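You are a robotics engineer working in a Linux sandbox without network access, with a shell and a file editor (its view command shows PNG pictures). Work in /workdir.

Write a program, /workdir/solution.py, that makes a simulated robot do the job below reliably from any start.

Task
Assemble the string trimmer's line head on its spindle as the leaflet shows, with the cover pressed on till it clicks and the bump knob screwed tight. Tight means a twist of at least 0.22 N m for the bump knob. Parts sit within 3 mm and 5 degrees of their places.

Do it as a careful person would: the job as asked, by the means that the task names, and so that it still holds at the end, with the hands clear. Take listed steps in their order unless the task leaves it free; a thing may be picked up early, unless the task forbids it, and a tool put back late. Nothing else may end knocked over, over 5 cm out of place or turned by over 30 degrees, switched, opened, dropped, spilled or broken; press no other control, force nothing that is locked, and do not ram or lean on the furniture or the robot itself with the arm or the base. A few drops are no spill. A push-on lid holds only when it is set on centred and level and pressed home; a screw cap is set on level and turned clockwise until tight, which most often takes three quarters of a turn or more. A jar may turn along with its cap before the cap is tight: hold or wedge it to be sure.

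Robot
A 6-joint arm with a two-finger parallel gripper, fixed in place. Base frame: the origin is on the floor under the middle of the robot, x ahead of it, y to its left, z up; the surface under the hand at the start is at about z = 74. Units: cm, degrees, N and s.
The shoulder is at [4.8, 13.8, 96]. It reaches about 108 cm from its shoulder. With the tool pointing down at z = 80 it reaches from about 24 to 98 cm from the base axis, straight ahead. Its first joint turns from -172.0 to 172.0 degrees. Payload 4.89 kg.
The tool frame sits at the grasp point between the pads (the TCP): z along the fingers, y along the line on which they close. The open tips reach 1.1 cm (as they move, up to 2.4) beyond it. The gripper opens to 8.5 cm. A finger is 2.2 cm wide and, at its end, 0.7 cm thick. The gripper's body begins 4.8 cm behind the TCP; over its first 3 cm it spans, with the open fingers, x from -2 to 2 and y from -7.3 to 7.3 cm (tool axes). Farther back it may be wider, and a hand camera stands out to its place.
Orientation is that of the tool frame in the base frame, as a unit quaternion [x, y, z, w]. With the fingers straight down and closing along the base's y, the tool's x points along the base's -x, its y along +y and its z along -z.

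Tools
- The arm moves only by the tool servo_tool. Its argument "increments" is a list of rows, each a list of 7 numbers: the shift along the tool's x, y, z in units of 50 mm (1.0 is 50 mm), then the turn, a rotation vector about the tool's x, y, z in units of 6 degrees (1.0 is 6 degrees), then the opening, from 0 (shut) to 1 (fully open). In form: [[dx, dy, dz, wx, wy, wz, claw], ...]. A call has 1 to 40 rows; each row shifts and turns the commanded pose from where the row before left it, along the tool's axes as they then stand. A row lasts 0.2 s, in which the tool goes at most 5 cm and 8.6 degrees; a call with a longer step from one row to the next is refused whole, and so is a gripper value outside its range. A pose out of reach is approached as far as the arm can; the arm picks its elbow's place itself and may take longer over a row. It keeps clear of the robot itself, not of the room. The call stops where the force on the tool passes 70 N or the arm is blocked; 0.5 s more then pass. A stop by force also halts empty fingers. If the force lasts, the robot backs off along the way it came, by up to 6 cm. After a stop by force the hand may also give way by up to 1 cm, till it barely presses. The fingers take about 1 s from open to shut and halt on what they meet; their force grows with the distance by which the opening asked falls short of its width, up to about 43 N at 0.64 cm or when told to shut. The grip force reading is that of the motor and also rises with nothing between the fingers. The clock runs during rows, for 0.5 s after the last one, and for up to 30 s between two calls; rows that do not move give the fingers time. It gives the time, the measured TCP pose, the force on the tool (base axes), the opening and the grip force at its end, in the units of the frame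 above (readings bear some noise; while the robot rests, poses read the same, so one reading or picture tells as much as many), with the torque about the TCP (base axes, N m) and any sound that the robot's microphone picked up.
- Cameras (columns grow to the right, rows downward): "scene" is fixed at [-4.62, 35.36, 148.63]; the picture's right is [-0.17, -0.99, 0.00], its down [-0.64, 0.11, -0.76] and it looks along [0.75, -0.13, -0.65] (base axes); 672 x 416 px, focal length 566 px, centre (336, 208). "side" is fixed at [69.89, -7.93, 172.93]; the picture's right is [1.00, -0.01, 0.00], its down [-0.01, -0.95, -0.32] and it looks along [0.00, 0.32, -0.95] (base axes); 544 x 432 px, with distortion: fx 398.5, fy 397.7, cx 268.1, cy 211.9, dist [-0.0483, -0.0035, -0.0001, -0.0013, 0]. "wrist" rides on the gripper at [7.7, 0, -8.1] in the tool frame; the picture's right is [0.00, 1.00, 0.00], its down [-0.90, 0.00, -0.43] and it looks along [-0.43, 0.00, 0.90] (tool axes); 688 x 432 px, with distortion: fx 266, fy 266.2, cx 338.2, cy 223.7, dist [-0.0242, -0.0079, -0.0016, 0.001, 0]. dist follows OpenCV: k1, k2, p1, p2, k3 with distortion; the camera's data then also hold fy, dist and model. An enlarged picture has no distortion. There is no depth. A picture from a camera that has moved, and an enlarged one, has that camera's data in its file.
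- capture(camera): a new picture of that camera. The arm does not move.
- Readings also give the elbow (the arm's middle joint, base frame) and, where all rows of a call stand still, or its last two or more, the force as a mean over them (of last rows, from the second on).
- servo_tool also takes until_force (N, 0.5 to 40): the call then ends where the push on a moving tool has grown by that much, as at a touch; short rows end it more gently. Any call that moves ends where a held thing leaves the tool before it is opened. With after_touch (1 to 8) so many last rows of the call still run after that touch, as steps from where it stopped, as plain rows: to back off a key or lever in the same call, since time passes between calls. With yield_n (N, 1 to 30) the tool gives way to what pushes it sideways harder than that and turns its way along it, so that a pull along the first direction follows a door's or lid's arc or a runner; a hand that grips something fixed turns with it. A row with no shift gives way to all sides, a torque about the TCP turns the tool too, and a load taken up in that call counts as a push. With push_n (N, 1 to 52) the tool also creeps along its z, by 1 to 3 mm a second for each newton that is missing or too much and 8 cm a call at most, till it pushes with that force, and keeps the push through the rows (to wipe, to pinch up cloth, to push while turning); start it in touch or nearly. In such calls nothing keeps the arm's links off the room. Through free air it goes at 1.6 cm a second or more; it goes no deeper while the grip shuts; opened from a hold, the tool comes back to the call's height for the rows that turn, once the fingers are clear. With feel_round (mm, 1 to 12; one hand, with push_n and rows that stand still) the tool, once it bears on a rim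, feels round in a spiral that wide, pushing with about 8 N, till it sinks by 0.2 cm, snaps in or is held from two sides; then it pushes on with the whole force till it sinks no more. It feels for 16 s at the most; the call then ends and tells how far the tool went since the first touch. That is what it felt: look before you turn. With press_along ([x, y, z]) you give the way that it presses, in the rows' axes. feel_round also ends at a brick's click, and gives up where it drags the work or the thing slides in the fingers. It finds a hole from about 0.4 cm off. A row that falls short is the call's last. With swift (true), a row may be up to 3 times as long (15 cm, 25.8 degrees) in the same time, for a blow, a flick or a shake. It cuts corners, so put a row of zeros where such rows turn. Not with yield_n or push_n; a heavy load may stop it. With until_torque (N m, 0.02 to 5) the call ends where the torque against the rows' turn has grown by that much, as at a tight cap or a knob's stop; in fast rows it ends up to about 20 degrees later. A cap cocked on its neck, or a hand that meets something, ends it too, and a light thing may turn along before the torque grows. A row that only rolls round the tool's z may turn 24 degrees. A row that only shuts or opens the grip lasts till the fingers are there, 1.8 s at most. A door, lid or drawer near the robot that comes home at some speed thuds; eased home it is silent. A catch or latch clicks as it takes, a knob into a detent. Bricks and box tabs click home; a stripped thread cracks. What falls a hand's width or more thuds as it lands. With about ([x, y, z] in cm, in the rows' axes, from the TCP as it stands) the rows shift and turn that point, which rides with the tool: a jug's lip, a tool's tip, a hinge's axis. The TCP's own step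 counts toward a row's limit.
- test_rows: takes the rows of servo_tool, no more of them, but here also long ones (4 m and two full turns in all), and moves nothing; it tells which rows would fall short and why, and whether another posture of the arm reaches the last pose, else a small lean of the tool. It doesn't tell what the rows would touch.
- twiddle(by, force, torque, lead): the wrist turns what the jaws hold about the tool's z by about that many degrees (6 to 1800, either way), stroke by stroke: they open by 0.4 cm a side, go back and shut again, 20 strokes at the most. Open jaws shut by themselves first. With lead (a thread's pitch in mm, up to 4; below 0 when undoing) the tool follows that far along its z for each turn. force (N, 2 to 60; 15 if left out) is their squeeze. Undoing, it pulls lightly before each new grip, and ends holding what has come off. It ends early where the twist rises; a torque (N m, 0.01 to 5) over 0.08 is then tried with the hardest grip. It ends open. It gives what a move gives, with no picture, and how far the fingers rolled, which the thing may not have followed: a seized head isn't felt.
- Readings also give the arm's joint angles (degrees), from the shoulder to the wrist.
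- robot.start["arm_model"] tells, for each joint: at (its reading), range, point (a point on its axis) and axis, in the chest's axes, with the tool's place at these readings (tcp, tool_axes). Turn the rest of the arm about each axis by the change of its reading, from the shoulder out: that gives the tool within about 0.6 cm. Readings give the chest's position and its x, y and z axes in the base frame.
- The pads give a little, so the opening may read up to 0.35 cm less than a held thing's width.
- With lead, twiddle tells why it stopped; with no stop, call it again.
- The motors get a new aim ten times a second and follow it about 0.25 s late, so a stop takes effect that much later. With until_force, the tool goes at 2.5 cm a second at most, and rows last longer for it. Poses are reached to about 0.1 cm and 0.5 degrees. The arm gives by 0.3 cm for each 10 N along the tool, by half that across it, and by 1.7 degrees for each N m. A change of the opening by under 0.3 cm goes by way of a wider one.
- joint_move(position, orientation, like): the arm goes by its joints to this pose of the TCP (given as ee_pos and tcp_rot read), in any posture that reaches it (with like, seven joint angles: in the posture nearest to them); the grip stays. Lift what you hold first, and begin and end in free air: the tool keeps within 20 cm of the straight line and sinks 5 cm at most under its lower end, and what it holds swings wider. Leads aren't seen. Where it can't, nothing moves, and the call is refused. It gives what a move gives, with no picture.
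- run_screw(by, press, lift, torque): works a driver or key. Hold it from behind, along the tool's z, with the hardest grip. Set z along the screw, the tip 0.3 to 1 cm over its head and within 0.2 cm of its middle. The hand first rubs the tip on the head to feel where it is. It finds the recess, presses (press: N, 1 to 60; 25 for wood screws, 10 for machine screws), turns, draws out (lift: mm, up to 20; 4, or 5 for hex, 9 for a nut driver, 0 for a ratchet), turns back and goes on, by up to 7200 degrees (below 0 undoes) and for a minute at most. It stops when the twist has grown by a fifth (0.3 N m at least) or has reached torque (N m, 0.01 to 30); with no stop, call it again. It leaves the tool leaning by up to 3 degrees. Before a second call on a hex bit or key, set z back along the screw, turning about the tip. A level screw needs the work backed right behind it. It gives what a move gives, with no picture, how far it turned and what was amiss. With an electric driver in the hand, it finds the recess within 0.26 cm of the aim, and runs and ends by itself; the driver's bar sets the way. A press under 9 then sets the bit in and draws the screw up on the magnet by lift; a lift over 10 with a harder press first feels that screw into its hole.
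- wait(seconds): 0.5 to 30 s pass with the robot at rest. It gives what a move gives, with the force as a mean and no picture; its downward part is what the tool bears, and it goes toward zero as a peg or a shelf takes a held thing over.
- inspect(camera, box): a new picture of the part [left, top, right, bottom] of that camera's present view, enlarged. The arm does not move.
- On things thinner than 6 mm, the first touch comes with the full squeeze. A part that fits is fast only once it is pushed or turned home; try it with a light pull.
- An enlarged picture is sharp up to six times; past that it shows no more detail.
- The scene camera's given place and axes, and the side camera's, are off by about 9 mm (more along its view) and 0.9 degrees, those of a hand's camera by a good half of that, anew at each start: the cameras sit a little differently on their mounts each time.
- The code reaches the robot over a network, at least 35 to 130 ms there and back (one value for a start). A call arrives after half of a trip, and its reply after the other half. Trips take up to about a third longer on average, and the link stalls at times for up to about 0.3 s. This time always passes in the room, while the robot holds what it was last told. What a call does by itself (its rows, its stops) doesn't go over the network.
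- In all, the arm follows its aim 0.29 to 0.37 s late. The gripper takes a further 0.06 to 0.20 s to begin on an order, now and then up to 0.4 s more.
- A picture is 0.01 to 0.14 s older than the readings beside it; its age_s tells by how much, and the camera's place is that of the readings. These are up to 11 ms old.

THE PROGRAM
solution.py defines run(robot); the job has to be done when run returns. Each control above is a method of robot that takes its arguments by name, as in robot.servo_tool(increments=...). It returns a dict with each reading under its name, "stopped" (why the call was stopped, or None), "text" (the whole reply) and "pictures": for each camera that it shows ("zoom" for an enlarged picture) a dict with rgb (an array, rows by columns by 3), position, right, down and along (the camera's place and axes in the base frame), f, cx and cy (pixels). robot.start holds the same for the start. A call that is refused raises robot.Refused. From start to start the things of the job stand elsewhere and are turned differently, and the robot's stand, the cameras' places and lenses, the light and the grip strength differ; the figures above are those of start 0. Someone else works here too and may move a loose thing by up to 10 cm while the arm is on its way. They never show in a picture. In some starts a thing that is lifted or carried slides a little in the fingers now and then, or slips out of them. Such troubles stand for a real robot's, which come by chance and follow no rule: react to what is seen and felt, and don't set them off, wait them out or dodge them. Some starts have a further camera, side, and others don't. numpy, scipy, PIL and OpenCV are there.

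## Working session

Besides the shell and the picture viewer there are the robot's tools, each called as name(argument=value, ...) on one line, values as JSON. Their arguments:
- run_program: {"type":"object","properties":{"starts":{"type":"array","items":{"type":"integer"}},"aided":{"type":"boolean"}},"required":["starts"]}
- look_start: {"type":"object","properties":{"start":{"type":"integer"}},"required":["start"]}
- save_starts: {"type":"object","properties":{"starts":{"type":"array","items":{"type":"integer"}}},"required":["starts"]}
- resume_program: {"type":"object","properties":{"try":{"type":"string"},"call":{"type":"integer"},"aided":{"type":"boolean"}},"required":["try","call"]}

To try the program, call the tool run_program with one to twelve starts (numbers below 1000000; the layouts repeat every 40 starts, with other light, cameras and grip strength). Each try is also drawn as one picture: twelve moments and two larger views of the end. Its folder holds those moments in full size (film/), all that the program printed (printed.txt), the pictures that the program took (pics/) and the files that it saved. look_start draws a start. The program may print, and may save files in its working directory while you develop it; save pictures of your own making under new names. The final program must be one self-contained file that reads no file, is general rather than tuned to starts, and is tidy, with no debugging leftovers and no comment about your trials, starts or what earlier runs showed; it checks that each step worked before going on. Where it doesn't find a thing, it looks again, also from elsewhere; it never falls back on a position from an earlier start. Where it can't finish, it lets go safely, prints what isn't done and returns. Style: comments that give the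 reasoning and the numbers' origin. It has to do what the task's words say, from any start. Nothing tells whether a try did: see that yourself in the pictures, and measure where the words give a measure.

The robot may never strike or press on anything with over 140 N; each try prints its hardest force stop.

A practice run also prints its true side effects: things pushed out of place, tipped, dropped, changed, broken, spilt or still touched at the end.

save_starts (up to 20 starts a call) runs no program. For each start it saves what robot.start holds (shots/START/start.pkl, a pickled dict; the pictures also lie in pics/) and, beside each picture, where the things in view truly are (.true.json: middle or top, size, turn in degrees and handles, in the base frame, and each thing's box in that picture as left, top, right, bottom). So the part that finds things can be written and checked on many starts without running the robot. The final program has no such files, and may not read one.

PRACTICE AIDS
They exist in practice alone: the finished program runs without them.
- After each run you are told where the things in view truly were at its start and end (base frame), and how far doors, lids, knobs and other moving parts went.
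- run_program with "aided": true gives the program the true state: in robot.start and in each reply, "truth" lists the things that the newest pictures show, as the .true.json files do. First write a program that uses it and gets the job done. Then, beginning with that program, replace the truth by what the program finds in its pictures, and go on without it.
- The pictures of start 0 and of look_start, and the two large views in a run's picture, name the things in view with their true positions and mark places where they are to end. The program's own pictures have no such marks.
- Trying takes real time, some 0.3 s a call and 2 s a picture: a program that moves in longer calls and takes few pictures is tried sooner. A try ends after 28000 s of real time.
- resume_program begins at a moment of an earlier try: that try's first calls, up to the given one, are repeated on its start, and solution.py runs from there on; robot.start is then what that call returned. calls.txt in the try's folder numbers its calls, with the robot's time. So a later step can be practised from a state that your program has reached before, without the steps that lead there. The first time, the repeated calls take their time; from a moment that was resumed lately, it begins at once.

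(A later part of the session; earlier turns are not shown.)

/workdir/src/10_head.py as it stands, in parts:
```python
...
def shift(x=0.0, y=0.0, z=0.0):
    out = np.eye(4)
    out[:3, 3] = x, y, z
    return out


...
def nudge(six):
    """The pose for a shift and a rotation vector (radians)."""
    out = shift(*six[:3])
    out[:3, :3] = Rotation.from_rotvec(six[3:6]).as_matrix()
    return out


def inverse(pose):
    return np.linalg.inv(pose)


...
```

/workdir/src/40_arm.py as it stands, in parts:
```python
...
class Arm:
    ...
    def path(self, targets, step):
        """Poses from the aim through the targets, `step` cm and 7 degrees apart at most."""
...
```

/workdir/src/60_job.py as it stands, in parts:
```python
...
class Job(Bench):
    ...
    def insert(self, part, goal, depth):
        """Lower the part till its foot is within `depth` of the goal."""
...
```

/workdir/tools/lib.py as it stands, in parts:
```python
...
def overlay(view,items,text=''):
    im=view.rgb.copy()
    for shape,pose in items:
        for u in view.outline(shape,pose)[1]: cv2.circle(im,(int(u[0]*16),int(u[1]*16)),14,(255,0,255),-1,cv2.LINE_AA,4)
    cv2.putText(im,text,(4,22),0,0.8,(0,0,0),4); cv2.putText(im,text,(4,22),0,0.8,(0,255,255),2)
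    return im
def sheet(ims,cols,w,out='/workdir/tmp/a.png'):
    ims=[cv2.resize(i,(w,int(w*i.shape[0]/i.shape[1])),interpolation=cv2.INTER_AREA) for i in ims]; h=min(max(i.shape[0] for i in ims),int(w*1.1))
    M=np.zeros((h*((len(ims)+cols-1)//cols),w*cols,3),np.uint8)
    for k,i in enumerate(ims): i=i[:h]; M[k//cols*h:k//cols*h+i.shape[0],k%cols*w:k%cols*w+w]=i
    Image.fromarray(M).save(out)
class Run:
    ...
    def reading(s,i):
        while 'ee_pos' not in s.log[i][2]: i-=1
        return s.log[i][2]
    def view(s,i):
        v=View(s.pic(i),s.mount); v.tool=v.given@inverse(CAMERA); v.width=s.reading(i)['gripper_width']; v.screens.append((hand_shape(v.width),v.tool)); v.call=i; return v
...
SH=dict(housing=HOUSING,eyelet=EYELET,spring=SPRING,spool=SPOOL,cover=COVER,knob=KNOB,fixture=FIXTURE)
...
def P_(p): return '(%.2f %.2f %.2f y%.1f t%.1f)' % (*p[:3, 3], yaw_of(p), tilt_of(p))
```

```bash
cd /workdir && cat src/40_arm.py src/45_eyes.py src/50_bench.py
```

```text
# --------------------------------------------------------------------- arm

class Arm:
    """Moves the tool to poses, by way of servo_tool's relative rows."""

    def __init__(self, robot):
        self.robot = robot
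        self.heard = []
        self.bias = np.zeros(3)
        self.note(robot.start)
        self.aim = self.pose
        self.opening = min(FULL_OPEN, self.width)
        # Link lengths from the arm's own description, measured in the plane of the arm.
        model = robot.start["arm_model"]
        base, _, _, elbow, wrist, _, _ = np.array(model["point"])
        normal, outward = np.array(model["axis"][1]), -np.array(model["axis"][5])
        to_tool = np.array(model["tcp"]) - wrist
        self.shoulder = base + robot.start["chest position"]
        self.stretch = sum(np.linalg.norm(np.cross(link, normal))
                           for link in (elbow - base, wrist - elbow))
        self.wrist_link = to_tool @ outward
        self.tool_link = (np.array(model["tcp"]) - model["point"][5]) @ model["axis"][6]
        self.side_step = (np.array(model["point"][5]) - base) @ normal

    def note(self, reply):
        self.reply = reply
        self.pose = shift(*reply["ee_pos"] - self.bias)
        self.pose[:3, :3] = Rotation.from_quat(reply["tcp_rot"]).as_matrix()
        self.width = reply["gripper_width"]
        if "heard" in reply:
            self.heard.append(str(reply["heard"]))

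    def rebias(self, bias):
        """From now on take this much off the position readings."""
        change, self.bias = shift(*self.bias - bias), bias
        self.pose, self.aim = change @ self.pose, change @ self.aim

    def bearing(self, point):
        """The first joint's angle with the wrist over this point."""
        x, y = np.asarray(point[:2]) - self.shoulder[:2]
        return np.degrees(np.arctan2(y, x) - np.arcsin(min(1, self.side_step / np.hypot(x, y))))

    def posture(self, pose):
        """First joint, last joint and the distance from shoulder to wrist for a tool pose."""
        centre = apply(pose, (0, 0, -self.tool_link))
        first = self.bearing(centre)
        normal = turn("z", first)[:3, 1]
        inward = unit(np.cross(normal, pose[:3, 2]))
        roll = np.degrees(np.arctan2(-inward @ pose[:3, 1], inward @ pose[:3, 0]))
        wrist = centre + self.wrist_link * inward - self.side_step * normal
        return first, roll, np.linalg.norm(wrist - self.shoulder)

    def reaches(self, pose):
        """With a margin: the last joint ends at 175 degrees, and a straight elbow is slow."""
        _, roll, stretch = self.posture(pose)
        return abs(roll) < 168 and 22 < stretch < self.stretch - 1.0

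    def path(self, targets, step):
        """Poses from the aim through the targets, `step` cm and 7 degrees apart at most."""
        poses = [self.aim]
        for target in targets:
            # The wrist cannot roll past its end, so the heading may have to go the long way.
            start, unswung = poses[-1], target.copy()
            (first0, roll0, _), (first1, roll1, _) = self.posture(start), self.posture(target)
            swing = (first1 - roll1) - (first0 - roll0)
            unswung[:3, :3] = (turn("z", -swing) @ target)[:3, :3]
            angle = abs(swing) + np.degrees(np.linalg.norm(rotvec(inverse(start) @ unswung)))
            length = np.linalg.norm(target[:3, 3] - start[:3, 3])
            count = int(max(length / step, angle / 7)) + 1
            for share in np.arange(1, count + 1) / count:
                pose = blend(start, unswung, share)
                pose[:3, :3] = (turn("z", share * swing) @ pose)[:3, :3]
                poses.append(pose)
        return poses

    def rows(self, targets, step):
        poses = self.path(targets, step)
        changes = [inverse(a) @ b for a, b in zip(poses, poses[1:])]
        return [[*change[:3, 3] / 5, *np.degrees(rotvec(change)) / 6] for change in changes]

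    def send(self, rows, **options):
        """Run rows at the present opening; tells why they were cut short, or None."""
        rows = [[*map(float, row), float(self.opening / FULL_OPEN)] for row in rows]
        for first in range(0, len(rows), 40):
            self.note(self.robot.servo_tool(increments=rows[first:first + 40], **options))
            if self.reply["stopped"] or "out of reach" in self.reply["text"]:
                return self.reply["stopped"] or "out of reach"
        return None

    def move(self, *targets, step=3.5, **options):
        """Go through the targets; tells why the move was cut short, or None."""
        rest = [] if options else [np.zeros(6)]     # the arm follows a third of a second late
        cut = self.send(self.rows(targets, step) + rest, **options)
        # Rows count from the commanded pose, which is not reported. The tool scatters by
        # 0.1 cm round it, so half of what is missed is put down to the aim; a stop resets it.
        self.aim = blend(targets[-1], self.pose, 1.0 if cut else 0.5)
        return cut

    def settle(self, target, within=0.05, tries=6):
        """Repeat a short move till the reading agrees, since single moves scatter."""
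        for _ in range(tries):
            if apart(self.pose, target) < within and abs(self.pose[2, 3] - target[2, 3]) < 0.1:
                break
            self.move(target, step=1.0)

    def grip(self, opening):
        self.opening = min(opening, FULL_OPEN)
        self.send([np.zeros(6)])


CAMERA = shift(7.7, 0, -8.06) @ turn("y", -25.46) @ turn("z", 90)    # as given, in the tool frame


def viewpoint(point, heading, distance, lean=0.0):
    """The tool pose that shows the point 17 degrees off the fingers' line, clear of them."""
    pose = shift(*point) @ fingers_down(heading, lean)
    return pose @ shift(*-CAMERA[:3, 3] - distance * turn("y", -17)[:3, 2])


class Eyes:
    """Takes pictures with the hand camera."""

    def __init__(self, robot, arm):
        self.robot, self.arm = robot, arm
        self.finder = View(robot.start["pictures"]["wrist"])
        self.mount = np.zeros(7)
        self.offsets = []
        self.bench_colour = None

    def look(self, point=None, radius=None, screens=()):
        """An undistorted picture: of everything, or enlarged to `radius` cm round a point."""
        size = self.finder.size
        middle, half = size / 2, size / 2
        if point is not None:
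            self.finder.given = self.arm.pose @ CAMERA
            self.finder.remount(self.mount)
            pixels = self.finder.project(point + radius * np.vstack([np.eye(3), -np.eye(3)])
                                         @ self.finder.pose[:3, :3].T)
            half = half * np.clip((np.ptp(pixels, axis=0) / size).max(), 1 / 6, 1)
            middle = np.clip((pixels.min(0) + pixels.max(0)) / 2, half, size - half)
        box = [int(round(edge)) for edge in (*middle - half, *middle + half)]
        picture = self.robot.inspect(camera="wrist", box=box)["pictures"]["zoom"]
        view = View(picture, self.mount, screens)
        view.tool, view.bench_colour = view.given @ inverse(CAMERA), self.bench_colour
        view.screens.append((hand_shape(self.arm.width), view.tool))
        # The arm's readings and the camera's place disagree by a steady millimetre.
        self.offsets.append(self.arm.reply["ee_pos"] - view.tool[:3, 3])
        self.arm.rebias(np.mean(self.offsets[-8:], axis=0))
        return view

    def calibrate(self, views, poses):
        """Fit the mount and one pose of the fixture to views that each show it at `poses`.

        Gives that pose and the share of the fixture's outline that lies on edges.
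        """
        # How far off they may be: the mount's shift, turn and focal length; the fixture.
        leeway = np.r_[0.5, 0.5, 0.5, 0.01, 0.01, 0.01, 0.002, 2, 2, 1, 5]
        first = np.r_[poses[0][:3, 3], yaw_of(poses[0])]

        def adopt(change):
            self.mount = (change * leeway)[:7]
            for view in views:
                view.remount(self.mount)
            return upright(*first + (change * leeway)[7:])

        def residuals(change):
            pose = adopt(change)
            off = np.concatenate([misses(view, pose, edges) for view, edges in zip(views, traced)])
            return np.r_[robust(off), change]

        change = np.zeros(len(leeway))
        for reach in (4, 4, 2.5):
            traced = [view.trace(FIXTURE, pose, reach) for view, pose in zip(views, poses)]
            fit = least_squares(residuals, change, method="lm", max_nfev=600)
            change = fit.x
            poses = [adopt(change)] * len(views)
        return poses[0], (abs(fit.fun) < 1).sum() / sum(len(edges[0]) for edges in traced)


# ------------------------------------------------------------------- bench

class Bench:
    """Knows where things are, and moves the hand among them."""

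    def __init__(self, robot):
        self.robot = robot
        self.arm = Arm(robot)
        self.eyes = Eyes(robot, self.arm)
        self.fixture = None
        self.furniture, self.mounted, self.loose = [], [], []       # (shape, pose) pairs

    def things(self):
        return self.furniture + self.mounted + self.loose

    def height(self, pose):
        return pose[2, 3] - self.fixture[2, 3]

    def clearance(self, points):
        """The least distance of the points from any known thing."""
        return min(shape.distance(apply(inverse(pose), points)).min()
                   for shape, pose in self.things())

    def travel(self, target, load=np.zeros((0, 3))):
        """Up, across and down, no higher than needed. `load` is points of a held part."""
        body = np.vstack([hand_points(max(self.arm.width, self.arm.opening)), load])
        ends = self.arm.aim, target
        lowest = [apply(end, body)[:, 2].min() - self.fixture[2, 3] for end in ends]
        room = min(2.0, *(self.clearance(apply(end, body)) - 0.1 for end in ends))
        # 5.5 cm clears anything loose on the bench, and 30 cm the leaflet.
        for level in (5.5, 9, 12.5, 18, 24, 30):
            route = [raised(end, max(0, level - low)) for end, low in zip(ends, lowest)] + [target]
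            if all(self.clearance(apply(pose, body)) > room for pose in self.arm.path(route, 2.0)):
                break
        cut = self.arm.move(*route)
        if cut:
            raise Setback(f"a move was cut short ({cut})")

    def go_look(self, point, distance, swing=0, lean=0):
        """Bring the camera to `distance` from the point, leaning out as far as reach demands."""
        for more in range(0, 65, 5):
            pose = viewpoint(point, yaw_of(self.fixture) + swing, distance, lean + more)
            if self.arm.reaches(pose):
                return self.travel(pose)
        raise Setback("a point of view is out of reach")

    def outlooks(self):
        """Whole pictures: those of the start, then new ones as the hand swings round, high up."""
        yield from self.robot.start["pictures"].values()
        first = self.arm.bearing(self.arm.pose[:3, 3])
        for swing in (0, -35, 35, 70, -70):
            pose = upright(*self.arm.shoulder[:2], BENCH_Z + 36, first + swing)
            self.arm.move(pose @ shift(50, self.arm.side_step) @ fingers_down(0, 15))
            for camera in self.robot.start["pictures"]:
                yield self.robot.capture(camera=camera)["pictures"][camera]

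    def find_fixture(self):
        for picture in self.outlooks():
            view = View(picture)
            for guess in plate_guesses(view):
                pose, score = match(view, FIXTURE, swung(guess, 12, 3), 4, 0.2)
                pose, found = refine([view], FIXTURE, pose, (2, 2, 0, 0, 0, 10), (0.6, 0.3))
                if score > 0.42 and found > 0.62 and self.calibrate(pose):
                    return
        raise Setback("the fixture was not found")

    def calibrate(self, guess):
        """Look at the fixture from all round; tells whether it was really there.

        Turning the hand shows the camera's sideways error and leaning it the error in depth.
        """
        self.fixture, self.furniture = guess, [(FIXTURE, guess)]
        views, poses = [], []
        for distance, swing, lean in ((36, 0, 0), (21, -80, -10), (21, -30, 25),
                                      (21, 30, 25), (21, 80, -10), (19, 0, 0)):
            self.go_look(apply(self.fixture, (0, 0, DISC_Z)), distance, swing, lean)
            pair = [self.eyes.look(apply(self.fixture, (3, 0, 2)), 14),
                    self.eyes.look(apply(self.fixture, (0, 0, 7)), 4.5)]
            pose, score = match(pair[0], FIXTURE, swung(self.fixture, 6, 2), 6, 0.15)
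            pose, found = refine(pair, FIXTURE, pose, (1, 1, 1, 1, 1, 3), (0.4, 0.2, 0.1))
            if score < 0.3 or found < 0.55:
                return False
            if not views:
                self.fixture = upright(*pose[:3, 3], yaw_of(pose))
            views += pair
            poses += [pose, pose]
        self.fixture, found = self.eyes.calibrate(views, poses)
        self.furniture = [(FIXTURE, self.fixture)]
        leaflet = find_leaflet([views[4], views[6], views[10]], self.fixture)
        if leaflet is not None:
            self.furniture.append((LEAFLET, leaflet))
        return found > 0.6

    def identify(self, part, guess, radius=1.5):
        """The pose of the part if an enlarged picture shows it near the guess, else None."""
        view = self.eyes.look(apply(guess, part.middle), part.radius + radius + 0.5, self.things())
        pose, score = match(view, part, part.turnings(guess), radius, 0.06)
        pose, found = refine([view], part, pose, (0.5, 0.5, 0, 0, 0, 10 * part.keyed))
        if score > 0.45 and found > 0.4 and right_colour(view, part, pose):
            return pose
        return None

    def survey(self, wanted):
        """Look over the bench, from one side after another, till the wanted parts are found."""
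        self.loose, missing = [], sorted(wanted, key=lambda part: -part.radius)
        for side, swing in ((26, 0), (0, 0), (-26, 0), (-13, 50), (13, -50), (38, 0), (-36, 0)):
            self.arm.opening = FULL_OPEN
            self.go_look(apply(self.fixture, (5, side, 0)), 42, swing, -10)
            tried = []
            for depth in (None, -7, 17):        # everything, then front and back enlarged
                if depth is None:
                    view = self.eyes.look(screens=self.things())
                    view.bench_colour = self.eyes.bench_colour = bench_colour(view, self.fixture)
                else:
                    view = self.eyes.look(apply(self.fixture, (depth, side, 0)), 14, self.things())
                for part in dict.fromkeys(missing):
                    guesses = [guess for guess in sightings(view, part, self.fixture)
                               if not any(p is part and apart(guess, at) < 1 for p, at in tried)]
                    for guess in guesses[:4]:
                        tried.append((part, guess))
                        pose = self.identify(part, guess) if part in missing else None
                        if pose is not None:
                            missing.remove(part)
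                            self.loose.append((part, pose))
                            view.screens.append((part, pose))
                if not missing:
                    return
```

```bash
cd /workdir && cat src/60_job.py tools/devwrap.py tools/lib.py
```

```text
# --------------------------------------------------------------------- job

class Job(Bench):
    def __init__(self, robot):
        super().__init__(robot)
        self.todo = [HOUSING, EYELET, EYELET, SPRING, SPOOL, COVER, KNOB]
        self.held = None

    def plan_grasp(self, part, pose):
        """The best hold, as the tool's pose in the part's frame."""
        body = np.vstack([hand_points(part.opening), hand_points(part.width)])
        options = []
        for angle in (90, 270) if part.keyed else range(0, 360, 15):
            for lean in (0, 10, -10, 17, -17, 24, -24, 30):
                hold = (shift(z=part.tips + 1.1 * abs(np.sin(np.radians(lean))))
                        @ fingers_down(angle, lean) @ shift(z=-tip_reach(part.width)))
                swing = abs(wrap(yaw_of(pose) + angle - yaw_of(self.fixture)))
                if self.arm.reaches(pose @ hold) and self.arm.reaches(raised(pose @ hold, 6)):
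                    room = self.clearance(apply(pose @ hold, body))
                    options.append((min(room, 1.2) + min(room, 0.4) * 4 - abs(lean) / 30 - swing / 300, room, lean, hold))
        if not options:
            raise Setback(f"the {part.name} is out of reach")
        _, room, lean, hold = max(options, key=lambda option: option[0])
        print("   grasp room %.2f lean %d" % (room, lean))
        return hold

    def lower(self, target, force=5, step=0.4):
        return self.arm.move(target, step=step, until_force=force)

    def pick(self, part):
        if part not in dict(self.loose):
            self.survey(self.todo)
        if part not in dict(self.loose):
            raise Setback(f"the {part.name} was not found")
        _, pose = self.loose.pop([p for p, _ in self.loose].index(part))
        hold = self.plan_grasp(part, pose)
        above = part.height - part.tips
        self.arm.opening = part.opening
        self.travel(raised(pose @ hold, above + 4.5))
        pose = self.identify(part, pose)
        if pose is None:
            raise Setback(f"the {part.name} is no longer where it was")
        hold = self.plan_grasp(part, pose)
        self.arm.move(raised(pose @ hold, above + 0.6), step=1.5)
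        self.arm.settle(raised(pose @ hold, above + 0.6), 0.15)
        again = self.identify(part, pose, 0.6)
        if again is None or apart(again, pose) > 0.3:
            self.arm.move(raised(self.arm.aim, 5))
            raise Setback(f"the {part.name} has been moved")
        if self.lower(pose @ hold):
            self.arm.move(raised(self.arm.aim, 5))
            raise Setback(f"the fingers met something beside the {part.name}")
        self.arm.settle(pose @ hold, 0.08)
        self.arm.grip(0)
        if abs(self.arm.width - part.width) > 0.4:
            self.release(part)
            raise Setback(f"the fingers missed the {part.name}")
        view = self.eyes.look(apply(pose, part.middle), part.radius + 1, self.things())
        pose, found = refine([view], part, pose, (0.2, 0.2, 0, 0, 0, 2 * part.keyed))
        self.held = inverse(view.tool) @ pose
        print("   held", self.arm.width, (hold @ self.held)[:3, 3], np.degrees(rotvec(hold @ self.held)), round(found, 2))
        self.check_hold(part)

    def check_hold(self, part):
        pose = self.arm.pose @ self.held
        view = self.eyes.look(apply(pose, part.middle), part.radius + 1)
        pose, found = refine([view], part, view.tool @ self.held, (0.3, 0.03, 0.3, 0, 5, 2 * (part is HOUSING)), axes=view.tool @ shift(z=tip_reach(part.width)))
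        d = inverse(view.tool) @ pose
        print("   inhand", self.arm.width, d[:3, 3] - self.held[:3, 3], np.degrees(rotvec(d @ inverse(self.held))), round(found, 2))

    def release(self, part):
        self.arm.grip(part.width + 1.2)
        self.held = None
        self.arm.move(raised(self.arm.aim, max(5, 15.5 - self.height(self.arm.aim))), step=1.5)

    def carry(self, part, goal):
        self.travel(goal @ inverse(self.held), apply(self.held, part.hull))

    def facing(self, part, goal):
        """The goal, turned such that the camera stays on the robot's side."""
        turn_by = wrap(yaw_of(self.fixture) + 180 - yaw_of(goal @ inverse(self.held)))
        return goal @ turn("z", 180 * round(turn_by / 180) if part.keyed else turn_by)

    def goal(self, part):
        if part is EYELET:
            side = SIDES[len(self.mounted) - 1]
            return self.mounted[0][1] @ shift(side * SLOT_RADIUS, 0, EYELET.seat - DISC_Z)
        return self.fixture @ upright(0, 0, part.seat, 90)

    def insert(self, part, goal, depth):
        """Lower the part till its foot is within `depth` of the goal."""
        tool = goal @ inverse(self.held)
        over = part.entry - part.seat + 0.4
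        if self.lower(raised(tool, over)):
            print("   early touch")
        self.arm.settle(raised(tool, over))
        for _ in range(4):
            self.lower(raised(tool, depth - 0.25), step=0.2)
            left = self.arm.pose[2, 3] - tool[2, 3]
            print("   left %.2f" % left, (self.arm.pose - tool)[:2, 3])
            if left < depth + 0.15:
                return
            if part is COVER and left < 0.6:
                return
            self.arm.send([np.zeros(6)] * 6, push_n=8, feel_round=3)
            self.arm.aim = self.arm.pose
            if self.arm.pose[2, 3] - tool[2, 3] < depth + 0.15:
                return
        raise RuntimeError(f"the {part.name} would not go in")

    def screw(self):
        arm = self.arm
        start = arm.pose
        arm.send([[0, 0, 0, 0, 0, 1.4]] * 14, push_n=8)
        rolled = 0
        for _ in range(10):
            arm.note(self.robot.twiddle(by=480, force=30, torque=0.35, lead=1.25))
            arm.aim, arm.opening = arm.pose, arm.width
            rolled += arm.reply["fingers rolled"]
            if arm.reply["stopped"]:
                break
            z = start[2, 3] - min(0.7, rolled / 360 * 0.125)
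            arm.settle(shift(*self.fixture[:2, 3], z) @ fingers_down(yaw_of(arm.pose) + 180), 0.1)

    def fit(self, part):
        self.pick(part)
        goal = self.facing(part, self.goal(part))
        top = part.entry if part is EYELET else SPINDLE_Z
        self.carry(part, raised(goal, top - part.seat + 1.2))
        self.check_hold(part)
        self.insert(part, goal, {EYELET: 1.25, KNOB: 0.7}.get(part, 0))
        if part is COVER:
            self.arm.send([np.zeros(6)] * 8, push_n=20)
            self.arm.aim = self.arm.pose
            print("   heard", self.arm.heard)
        if part is KNOB:
            self.screw()
        self.release(part)
        self.arm.opening = FULL_OPEN
        self.go_look(apply(self.fixture, (0, 0, DISC_Z)), 20)
        view = self.eyes.look(apply(goal, part.middle), part.radius + 1, self.things())
        pose, found = refine([view], part, goal, (0.1, 0.1, 0.5, 3, 3, 3 * part.keyed))
        d = inverse(goal) @ pose
        print("   placed", d[:3, 3], np.degrees(rotvec(d)), round(found, 2))
        self.mounted.append((part, goal))
        if part in (HOUSING, EYELET):
            view = self.eyes.look(apply(self.mounted[0][1], HOUSING.middle), 6.4, self.furniture)
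            pose, found = refine([view], HOUSING, self.mounted[0][1], (0.1, 0.1, 0, 0, 0, 3))
            print("   housing", (inverse(self.fixture) @ pose)[:3, 3], yaw_of(inverse(self.fixture) @ pose), found)
            self.mounted[0] = HOUSING, pose

    def assemble(self):
        self.find_fixture()
        setbacks = 0
        while self.todo and setbacks < 4:
            try:
                print(self.todo[0].name)
                self.fit(self.todo[0])
                self.todo.pop(0)
            except Setback as why:
                print("Setback:", why)
                setbacks += 1


def run(robot):
    job = Job(robot)
    job.assemble()
    print("left", [part.name for part in job.todo])


# ---- development logging (not part of the final program)
import pickle as _pk, time as _time, traceback as _tb
np.set_printoptions(precision=3, suppress=True, linewidth=200)
_LOG = []; _EV = []; _TRUTH = []
class _Proxy:
    def __init__(s, robot):
        s._r = robot; s.start = robot.start; s.Refused = robot.Refused
        _LOG.append(('start', {}, s._strip(robot.start)))
    def _strip(s, r):
        r2 = dict(r)
        if 'truth' in r: _TRUTH[:] = r['truth']
        for p in r.get('pictures', {}).values(): p['call'] = len(_LOG)
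        r2['pictures'] = {k: {a: b for a, b in p.items() if a != 'rgb'} for k, p in r.get('pictures', {}).items()}
        return r2
    def __getattr__(s, name):
        def f(**kw):
            r = getattr(s._r, name)(**kw)
            _LOG.append((name, kw, s._strip(r)))
            if 'ee_pos' in r and (r['stopped'] or len(kw) > 1 or 'heard' in r or 'out of reach' in r['text']):
                ex = {k: v for k, v in r.items() if k not in ('time','ee_pos','tcp_rot','wrist_force','ft_torque','gripper_width','gripper_force','joint angles','elbow','chest position','chest axes','text','pictures','truth') and v}
                print('     #%d t%.0f' % (len(_LOG) - 1, r['time']), name[:5], {k: (np.round(v, 2).tolist()) for k, v in kw.items() if k != 'increments'}, r['ee_pos'], 'F', r['wrist_force'], 'w', r['gripper_width'], str(ex)[:260])
            return r
        return f
def _P(p): return '(%.2f %.2f %.2f y%.1f t%.1f)' % (*p[:3, 3], yaw_of(p), tilt_of(p))
_vinit = View.__init__
def _vi(self, picture, *a, **k):
    _vinit(self, picture, *a, **k); self.call = picture.get('call')
View.__init__ = _vi
_match, _refine = match, refine
def _nm(s): return getattr(s, 'name', type(s).__name__.lower())
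def match(view, shape, guesses, radius, grain):
    p, s = _match(view, shape, guesses, radius, grain)
    _EV.append(dict(kind='match', calls=[view.call], shape=_nm(shape), guess=guesses[0], pose=p, score=s, cam=[(view.pose, view.focal)]))
    return p, s
def refine(views, shape, pose, *a, **k):
    p, s = _refine(views, shape, pose, *a, **k)
    m = _EV[-1]['score'] if _EV and _EV[-1]['kind'] == 'match' else -1
    _EV.append(dict(kind='refine', calls=[v.call for v in views], shape=_nm(shape), guess=pose, pose=p, score=s, match=m, args=(a, k), cam=[(v.pose, v.focal) for v in views], where=[f.name for f in _tb.extract_stack()[-5:-1]]))
    return p, s
_run = run
def run(robot):
    t = _time.process_time()
    try: _run(_Proxy(robot))
    except Exception: print(_tb.format_exc())
    finally:
        print('cpu', round(_time.process_time() - t, 1), 'calls', len(_LOG), 'time', [r['time'] for n, k, r in _LOG if 'time' in r][-1])
        _pk.dump((_LOG, _EV), open('log.pkl', 'wb'))
_cal = Bench.calibrate
def _cal2(self, guess):
    ok = _cal(self, guess); _EV.append(dict(kind='cal', mount=self.eyes.mount, fix=self.fixture, furniture=[p for s, p in self.furniture]))
    print('CAL', ok, _P(self.fixture), [_P(inverse(self.fixture) @ p) for s, p in self.furniture[1:]])
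    return ok
Bench.calibrate = _cal2
_sur = Bench.survey
def _sur2(self, *a, **k):
    n = len(_LOG); r = _sur(self, *a, **k)
    print('   survey', len(_LOG) - n, 'calls', ' '.join('%s(%.0f,%.0f)' % (p.name, *(inverse(self.fixture) @ q)[:2, 3]) + (' TILT %.0f' % tilt_of(q) if tilt_of(q) > 1 else '') for p, q in self.loose))
    return r
Bench.survey = _sur2
import glob, sys, pickle, json, os
import numpy as np
from PIL import Image
np.set_printoptions(precision=3,suppress=True,linewidth=180)
SRC=''.join(open(f).read() for f in sorted(glob.glob('/workdir/src/[0-9]*.py')))
open('/workdir/tmp/_all.py','w').write(SRC)
exec(compile(SRC,'/workdir/tmp/_all.py','exec'))
def shots():
    for i in sorted(int(x) for x in os.listdir('/workdir/shots')):
        s=pickle.load(open(f'/workdir/shots/{i}/start.pkl','rb')); th={}
        for f in glob.glob(f'/workdir/shots/{i}/pics/*.true.json'):
            for t in json.load(open(f))['things']: th[(t['name'],tuple(t['centre']))]=t
        yield i,s,list(th.values())
def overlay(view,items,text=''):
    im=view.rgb.copy()
    for shape,pose in items:
        for u in view.outline(shape,pose)[1]: cv2.circle(im,(int(u[0]*16),int(u[1]*16)),14,(255,0,255),-1,cv2.LINE_AA,4)
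    cv2.putText(im,text,(4,22),0,0.8,(0,0,0),4); cv2.putText(im,text,(4,22),0,0.8,(0,255,255),2)
    return im
def sheet(ims,cols,w,out='/workdir/tmp/a.png'):
    ims=[cv2.resize(i,(w,int(w*i.shape[0]/i.shape[1])),interpolation=cv2.INTER_AREA) for i in ims]; h=min(max(i.shape[0] for i in ims),int(w*1.1))
    M=np.zeros((h*((len(ims)+cols-1)//cols),w*cols,3),np.uint8)
    for k,i in enumerate(ims): i=i[:h]; M[k//cols*h:k//cols*h+i.shape[0],k%cols*w:k%cols*w+w]=i
    Image.fromarray(M).save(out)
class Run:
    def __init__(s,d):
        s.d=d if d.startswith('/') else '/workdir/runs/'+d; s.log,s.ev=pickle.load(open(s.d+'/log.pkl','rb')); s.name=os.path.basename(s.d)
        c=[e for e in s.ev if e['kind']=='cal']
        if c: s.mount,s.fix=c[0]['mount'],c[0]['fix']
        s.pics=[i for i,(n,k,r) in enumerate(s.log) if i and r['pictures']]
        s.files=sorted((f for f in glob.glob(s.d+'/pics/*.png') if '/000_' not in f),key=lambda f:int(os.path.basename(f).split('_')[0]))[-len(s.pics):]; assert len(s.files)==len(s.pics),(len(s.files),len(s.pics))
    def pic(s,i,cam=None):
        P=s.log[i][2]['pictures']; cam=cam or list(P)[0]; p=dict(P[cam]); p['rgb']=np.array(Image.open(s.files[s.pics.index(i)] if i else f'{s.d}/pics/000_{cam}.png').convert('RGB')); return p
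    def reading(s,i):
        while 'ee_pos' not in s.log[i][2]: i-=1
        return s.log[i][2]
    def view(s,i):
        v=View(s.pic(i),s.mount); v.tool=v.given@inverse(CAMERA); v.width=s.reading(i)['gripper_width']; v.screens.append((hand_shape(v.width),v.tool)); v.call=i; return v
    def truth(s):
        th={}
        for n,k,r in s.log:
            for t in r.get('truth',[]): th[t['name'],tuple(t['centre'])]=t
        return list(th.values())
def runs(*pats): return [Run(d) for p in pats for d in sorted(glob.glob('/workdir/runs/'+p),key=lambda d:(d.split('_')[0],int(d.split('start')[1])))]
SH=dict(housing=HOUSING,eyelet=EYELET,spring=SPRING,spool=SPOOL,cover=COVER,knob=KNOB,fixture=FIXTURE)
TN={'line head housing':HOUSING,'line eyelet':EYELET,'feed spring':SPRING,'wound line spool':SPOOL,'spool cover':COVER,'bump knob':KNOB}
def P_(p): return '(%.2f %.2f %.2f y%.1f t%.1f)' % (*p[:3, 3], yaw_of(p), tilt_of(p))
```

View /workdir/start0/pics/000_scene.png

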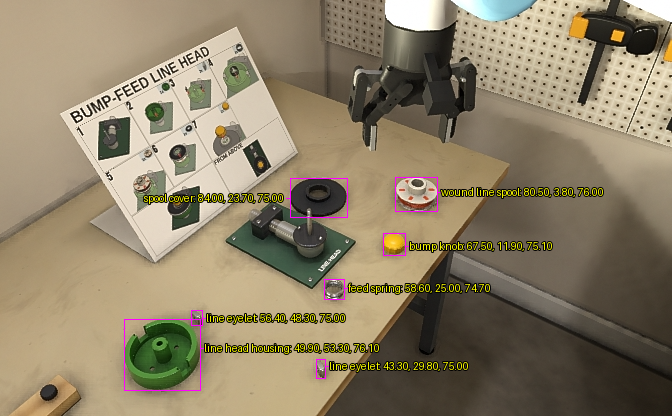

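```bash
cd /workdir && ls runs | tail -30; ls runs/014_start0 runs/014_start0/film; ls runs/014_start0/pics | wc -l; cat tools/showlog.py tools/mont.py; du -sh runs; df -h /workdir | tail -1
```

```text
004_start0
005_start0
006_start0
007_start0
008_start0
009_start0
011_start0
011_start1
012_start0
012_start1
012_start2
012_start3
012_start4
012_start5
012_start6
012_start7
012_start8
012_start9
013_start50
013_start51
013_start52
013_start53
013_start54
013_start55
013_start56
013_start57
013_start58
013_start59
014_start0
014_start3
runs/014_start0:
calls.txt
film
film.png
log.pkl
pics
printed.txt
solution.py

runs/014_start0/film:
00_0s.png
01_23s.png
02_34s.png
03_53s.png
04_74s.png
05_88s.png
06_104s.png
07_119s.png
08_143s.png
09_171s.png
10_193s.png
11_218s.png
180
import sys,pickle,numpy as np
from PIL import Image, ImageDraw
L=pickle.load(open(sys.argv[1]+'/log.pkl','rb'))
tags=sys.argv[2].split(','); cols=int(sys.argv[3]); sc=float(sys.argv[4]) if len(sys.argv)>4 else 1
E=[(i,e) for i,e in enumerate(L) if e['tag'] in tags or str(i) in tags or tags==['all']]
w,h=int(688*sc),int(432*sc)
M=Image.new('RGB',(w*cols,h*((len(E)+cols-1)//cols)))
for k,(i,e) in enumerate(E):
    im=Image.fromarray(e['pic']['rgb']); im=im.resize((int(im.width*sc),int(im.height*sc)),Image.LANCZOS)
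    ImageDraw.Draw(im).text((2,2),f"{i} {e['tag']} f={e['pic']['f']}",fill=(255,0,255))
    M.paste(im,((k%cols)*w,(k//cols)*h))
M.save('/workdir/tmp/a.png')
import sys, numpy as np
from PIL import Image, ImageDraw
def mont(out, cols, files, scale=1.0):
    ims=[Image.open(f).convert('RGB') for f in files]
    w=max(i.width for i in ims); h=max(i.height for i in ims)
    w=int(w*scale);h=int(h*scale)
    rows=(len(ims)+cols-1)//cols
    M=Image.new('RGB',(w*cols,h*rows))
    for k,(i,f) in enumerate(zip(ims,files)):
        if scale!=1: i=i.resize((int(i.width*scale),int(i.height*scale)),Image.LANCZOS)
        ImageDraw.Draw(i).text((2,2),'/'.join(f.split('/')[-3:]),fill=(255,0,255))
        M.paste(i,((k%cols)*w,(k//cols)*h))
    M.save(out)
if __name__=='__main__':
    a=sys.argv[1:]
    sc=1.0
    if a[0].startswith('-s'): sc=float(a[0][2:]); a=a[1:]
    mont(a[0],int(a[1]),a[2:],sc)
599M	runs
/dev/vda        252G  2.2G   80G   3% /
```

```bash
cd /workdir && cat > tools/ev.py <<'E'
"""ev.py RUN [shape] [from] [to] : list refine events; with 'show' draws them"""
import sys; sys.path.insert(0,'/workdir/tools')
from lib import *
a=sys.argv[1:]; show='show' in a; a=[x for x in a if x!='show']
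r=Run(a[0]); sh=a[1] if len(a)>1 else 'all'; lo=int(a[2]) if len(a)>2 else 0; hi=int(a[3]) if len(a)>3 else 99999
ims=[]
for e in r.ev:
    if e['kind']=='refine' and (sh=='all' or e['shape'] in sh.split(',')) and e['calls'][0] is not None and lo<=e['calls'][0]<=hi:
        print(e['calls'],e['shape'],e['where'][-2:],'m%.2f f%.2f'%(e['match'],e['score']),P_(inverse(r.fix)@e['pose']))
        if show and e['shape'] in SH:
            for c,(cp,cf) in zip(e['calls'],e['cam']):
                v=r.view(c); v.pose=cp; v.focal=cf; v.eye=cp[:3,3]
                ims.append(overlay(v,[(SH[e['shape']],e['pose'])],'%d %s m%.2f f%.2f'%(c,e['shape'],e['match'],e['score'])))
if ims: sheet(ims[:16],2 if len(ims)<5 else 3 if len(ims)<10 else 4,688 if len(ims)<5 else 500 if len(ims)<10 else 400)
E
python tools/ev.py 014_start0 spool show; tail -20 runs/014_start0/printed.txt | cut -c1-200
```

```text
[23] spool ['survey', 'identify'] m0.10 f0.09 (25.55 15.07 0.00 y0.0 t0.0)
[29] spool ['survey', 'identify'] m0.11 f0.17 (27.17 14.88 0.00 y0.0 t0.0)
[33] spool ['survey', 'identify'] m0.84 f0.69 (-8.38 -25.22 0.00 y0.0 t0.0)
[89] spool ['survey', 'identify'] m0.10 f0.14 (25.36 15.16 0.00 y0.0 t0.0)
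[97] spool ['survey', 'identify'] m0.85 f0.69 (-8.37 -25.20 0.00 y0.0 t0.0)
[139] spool ['pick', 'identify'] m0.83 f0.65 (-8.38 -25.33 0.00 y0.0 t0.0)
[143] spool ['survey', 'identify'] m0.10 f0.14 (25.36 15.18 0.00 y0.0 t0.0)
[146] spool ['survey', 'identify'] m0.11 f0.14 (28.05 14.78 0.00 y0.0 t0.0)
[150] spool ['survey', 'identify'] m0.85 f0.67 (-8.37 -25.22 0.00 y0.0 t0.0)
[153] spool ['pick', 'identify'] m0.83 f0.75 (-8.40 -25.31 0.00 y0.0 t0.0)
[157] spool ['survey', 'identify'] m0.10 f0.12 (25.32 15.17 0.00 y0.0 t0.0)
[160] spool ['survey', 'identify'] m0.13 f0.17 (28.29 14.66 0.00 y0.0 t0.0)
[164] spool ['survey', 'identify'] m0.83 f0.69 (-8.36 -25.20 0.00 y0.0 t0.0)
[167] spool ['pick', 'identify'] m0.82 f0.69 (-8.41 -25.31 0.00 y0.0 t0.0)
   held 3.43 [-0.024 -0.019 -0.009] [ 0.212 -0.267  0.186] 0.83
   inhand 3.43 [-0.145  0.01   0.174] [ 0.    -0.943 -0.   ] 0.97
   inhand 3.43 [-0.11   0.012  0.131] [ 0.    -0.094  0.   ] 0.94
     #129 t163 servo {'until_force': 5} [68.52, 27.71, 86.26] F [0.4, 0.1, 0.2] w 3.43 {"joints allow a turn about the tool's z of": [200.0, -140.0], 'stops so far': '1, the hardest at 91 N'}
     #133 t171 servo {'until_force': 5} [68.61, 27.64, 82.03] F [-0.5, 0.0, 1.9] w 3.43 {"joints allow a turn about the tool's z of": [200.0, -140.0], 'stops so far': '1, the hardest at 91 N'}
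   left -0.01 [0.034 0.027]
   placed [ 0.111  0.007 -0.471] [-0.201 -0.483  0.   ] 0.91
spool
   grasp room 9.05 lean 0
Setback: the spool is no longer where it was
spool
   survey 12 calls cover(8,-14) spool(-8,-25) knob(-12,-10)
   grasp room 9.05 lean 0
Setback: the spool is no longer where it was
spool
   survey 12 calls cover(8,-14) spool(-8,-25) knob(-12,-10)
   grasp room 9.04 lean 0
Setback: the spool is no longer where it was
left ['spool', 'cover', 'knob']
cpu 31.2 calls 168 time 217.6
```

View /workdir/tmp/a.png

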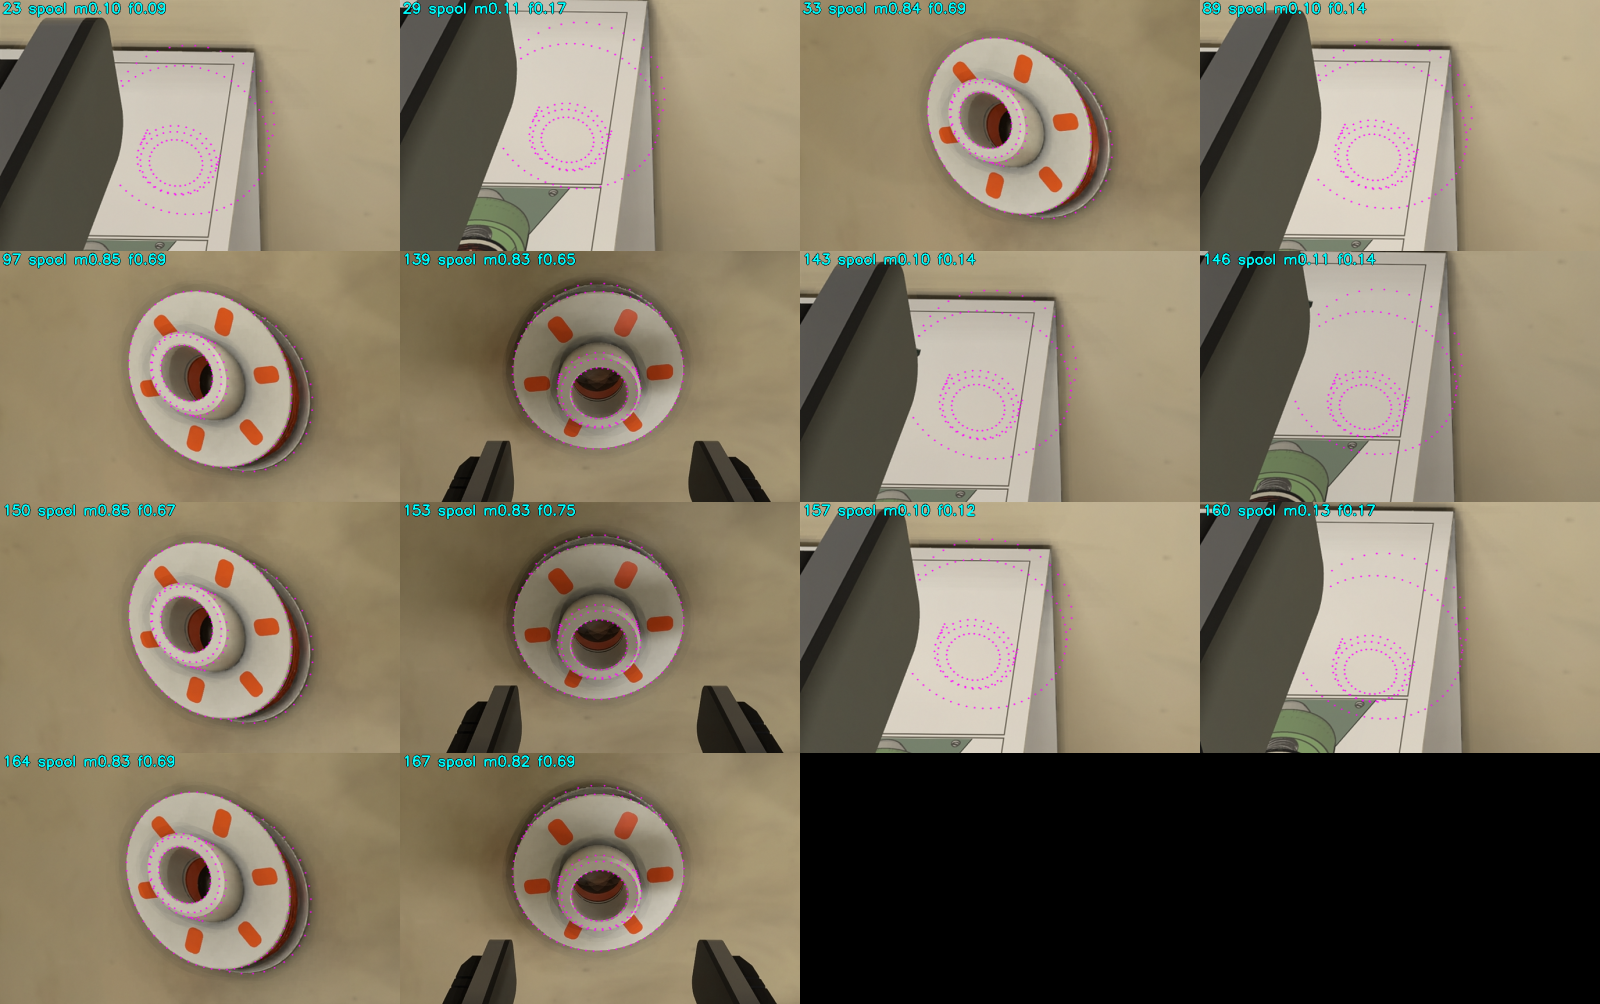

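```bash
cd /workdir && cat runs/014_start3/printed.txt | cut -c1-420 | head -30; grep -n "" runs/014_start3/calls.txt | sed -n 36,56p | cut -c1-200
```

```text
CAL True (33.92 63.06 74.01 y90.1 t0.0) ['(18.85 -4.33 0.00 y1.4 t28.0)']
housing
   survey 25 calls housing(1,13) spring(-12,16) eyelet(-9,33) eyelet(-4,-0) cover(3,-16) knob(-11,-12) spool(3,-34)
   grasp room 2.91 lean 0
   grasp room 2.89 lean 0
     #48 t51 servo {'until_force': 5} [21.52, 63.57, 78.04] F [-0.1, -0.1, -0.7] w 4.82 {"joints allow a turn about the tool's z of": [200.0, -150.0]}
   held 2.39 [-0.002 -0.003  0.016] [-0.206 -0.108 -0.456] 0.73
   inhand 2.39 [-0.029 -0.001  0.076] [-0.     0.135 -0.022] 0.92
     #54 t58 servo {} [34.09, 62.94, 90.02] F [-1.1, -1.1, -0.5] w 0.0 {'stopped': 'stopped in row 9: the held thing left the tool; the commanded pose is now the measured one', 'mean force': [-6.31, 0.28, 7.74], "joints allow a turn about the tool's z of": [210.0, -130.0], 'stopped in row 9': 'the held thing left the tool; the co
Setback: a move was cut short (stopped in row 9: the held thing left the tool; the commanded pose is now the measured one)
housing
   survey 37 calls spring(-12,16) eyelet(-9,33) housing(6,10) cover(3,-16) knob(-11,-12) eyelet(-8,-5) spool(3,-34)
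   grasp room 1.32 lean 0
Setback: the housing is no longer where it was
housing
   survey 44 calls spring(-12,16) eyelet(-9,33) housing(6,10) cover(3,-16) knob(-11,-12) eyelet(-8,-5) spool(3,-34)
   grasp room 1.32 lean 0
Setback: the housing is no longer where it was
housing
   survey 29 calls spring(-12,16) eyelet(-9,33) housing(6,10) cover(3,-16) spool(3,-34) knob(-11,-12) eyelet(-4,1)
   grasp room 1.32 lean 0
Setback: the housing is no longer where it was
left ['housing', 'eyelet', 'eyelet', 'spring', 'spool', 'cover', 'knob']
cpu 41.0 calls 171 time 134.7
36:36 37.2 s inspect
37:37 37.3 s inspect
38:38 37.8 s inspect
39:39 37.9 s inspect
40:40 38.3 s inspect
41:41 41.7 s servo_tool
42:42 41.7 s inspect
43:43 42.1 s inspect
44:44 47.0 s servo_tool
45:45 47.0 s inspect
46:46 48.8 s servo_tool
47:47 48.9 s inspect
48:48 51.4 s servo_tool
49:49 52.5 s servo_tool
50:50 53.6 s servo_tool
51:51 55.1 s servo_tool
52:52 55.2 s inspect
53:53 55.2 s inspect
54:54 57.8 s servo_tool
55:55 62.2 s servo_tool
56:56 62.3 s inspect
```

View /workdir/runs/014_start3/film.png

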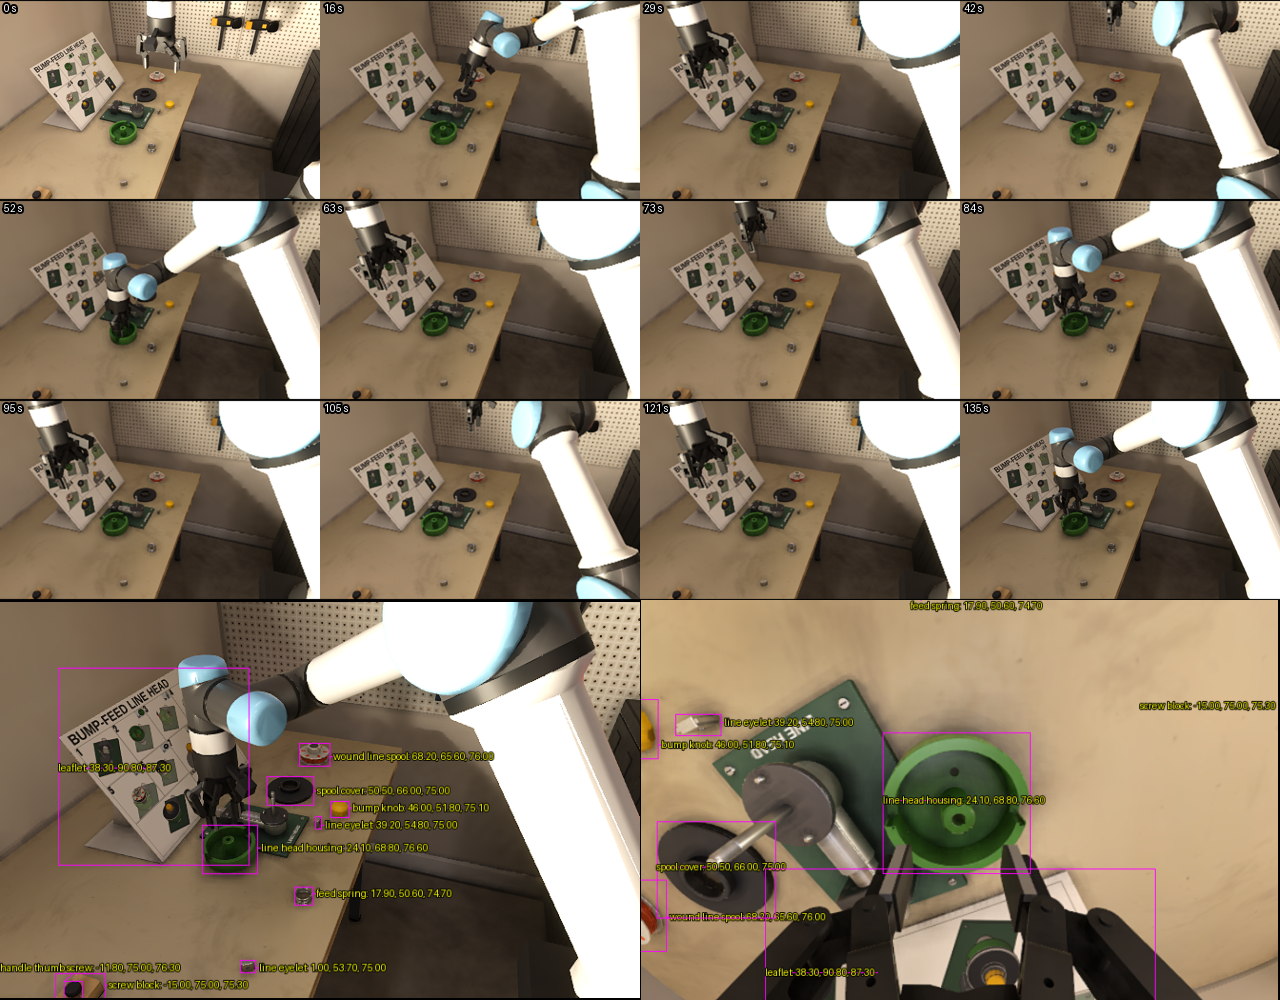

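```bash
cd /workdir && cat > tmp/t.py <<'E'
import sys; sys.path.insert(0,'/workdir/tools')
from lib import *
r=Run('014_start3')
n,k,rep=r.log[54]; print(np.array(k['increments'])); print(rep['text'])
p=r.reading(53); pose=shift(*p['ee_pos']); pose[:3,:3]=Rotation.from_quat(p['tcp_rot']).as_matrix()
for row in k['increments']:
    pose=pose@nudge(np.r_[np.array(row[:3])*5,np.radians(np.array(row[3:6])*6)]); print((inverse(r.fix)@pose)[:3,3]-[0,0,4.08])
E
python tmp/t.py
```

```text
[[-0.     0.    -0.551  0.    -0.     0.     0.   ]
 [-0.     0.    -0.551  0.    -0.     0.     0.   ]
 [ 0.028 -0.511 -0.262 -0.002 -0.006 -0.002  0.   ]
 [ 0.028 -0.511 -0.262 -0.002 -0.006 -0.002  0.   ]
 [ 0.028 -0.511 -0.262 -0.002 -0.006 -0.002  0.   ]
 [ 0.028 -0.511 -0.262 -0.002 -0.006 -0.002  0.   ]
 [ 0.028 -0.511 -0.262 -0.002 -0.006 -0.002  0.   ]
 [ 0.    -0.     0.     0.     0.     0.     0.   ]
 [ 0.     0.     0.     0.     0.     0.     0.   ]]
time: 57.8
ee_pos: [34.09, 62.94, 90.02]
tcp_rot: [0.711, -0.703, -0.01, 0.009]
wrist_force: [-1.1, -1.1, -0.5]
mean force: [-6.31, 0.28, 7.74]
ft_torque: [-0.01, -0.01, 0.01]
gripper_width: 0.0
gripper_force: 20.9
joint angles: [54.3, 32.4, 0.0, 84.1, 115.8, 88.8, -36.4]
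elbow: [18.45, 18.56, 131.9]
joints allow a turn about the tool's z of: [210.0, -130.0]
chest position: [-0.01, 0.01, 96.0]
chest axes: [[1.0, 0.0, 0.0001], [0.0, 1.0, 0.0], [-0.0001, 0.0, 1.0]]
stopped in row 9: the held thing left the tool; the commanded pose is now the measured one
[ 0.556 12.704  2.745]
[ 0.554 12.702  5.501]
[ 0.439 10.142  6.806]
[0.324 7.581 8.111]
[0.209 5.021 9.415]
[ 0.094  2.461 10.72 ]
[-0.021 -0.1   12.025]
[-0.021 -0.1   12.025]
[-0.021 -0.1   12.025]
```

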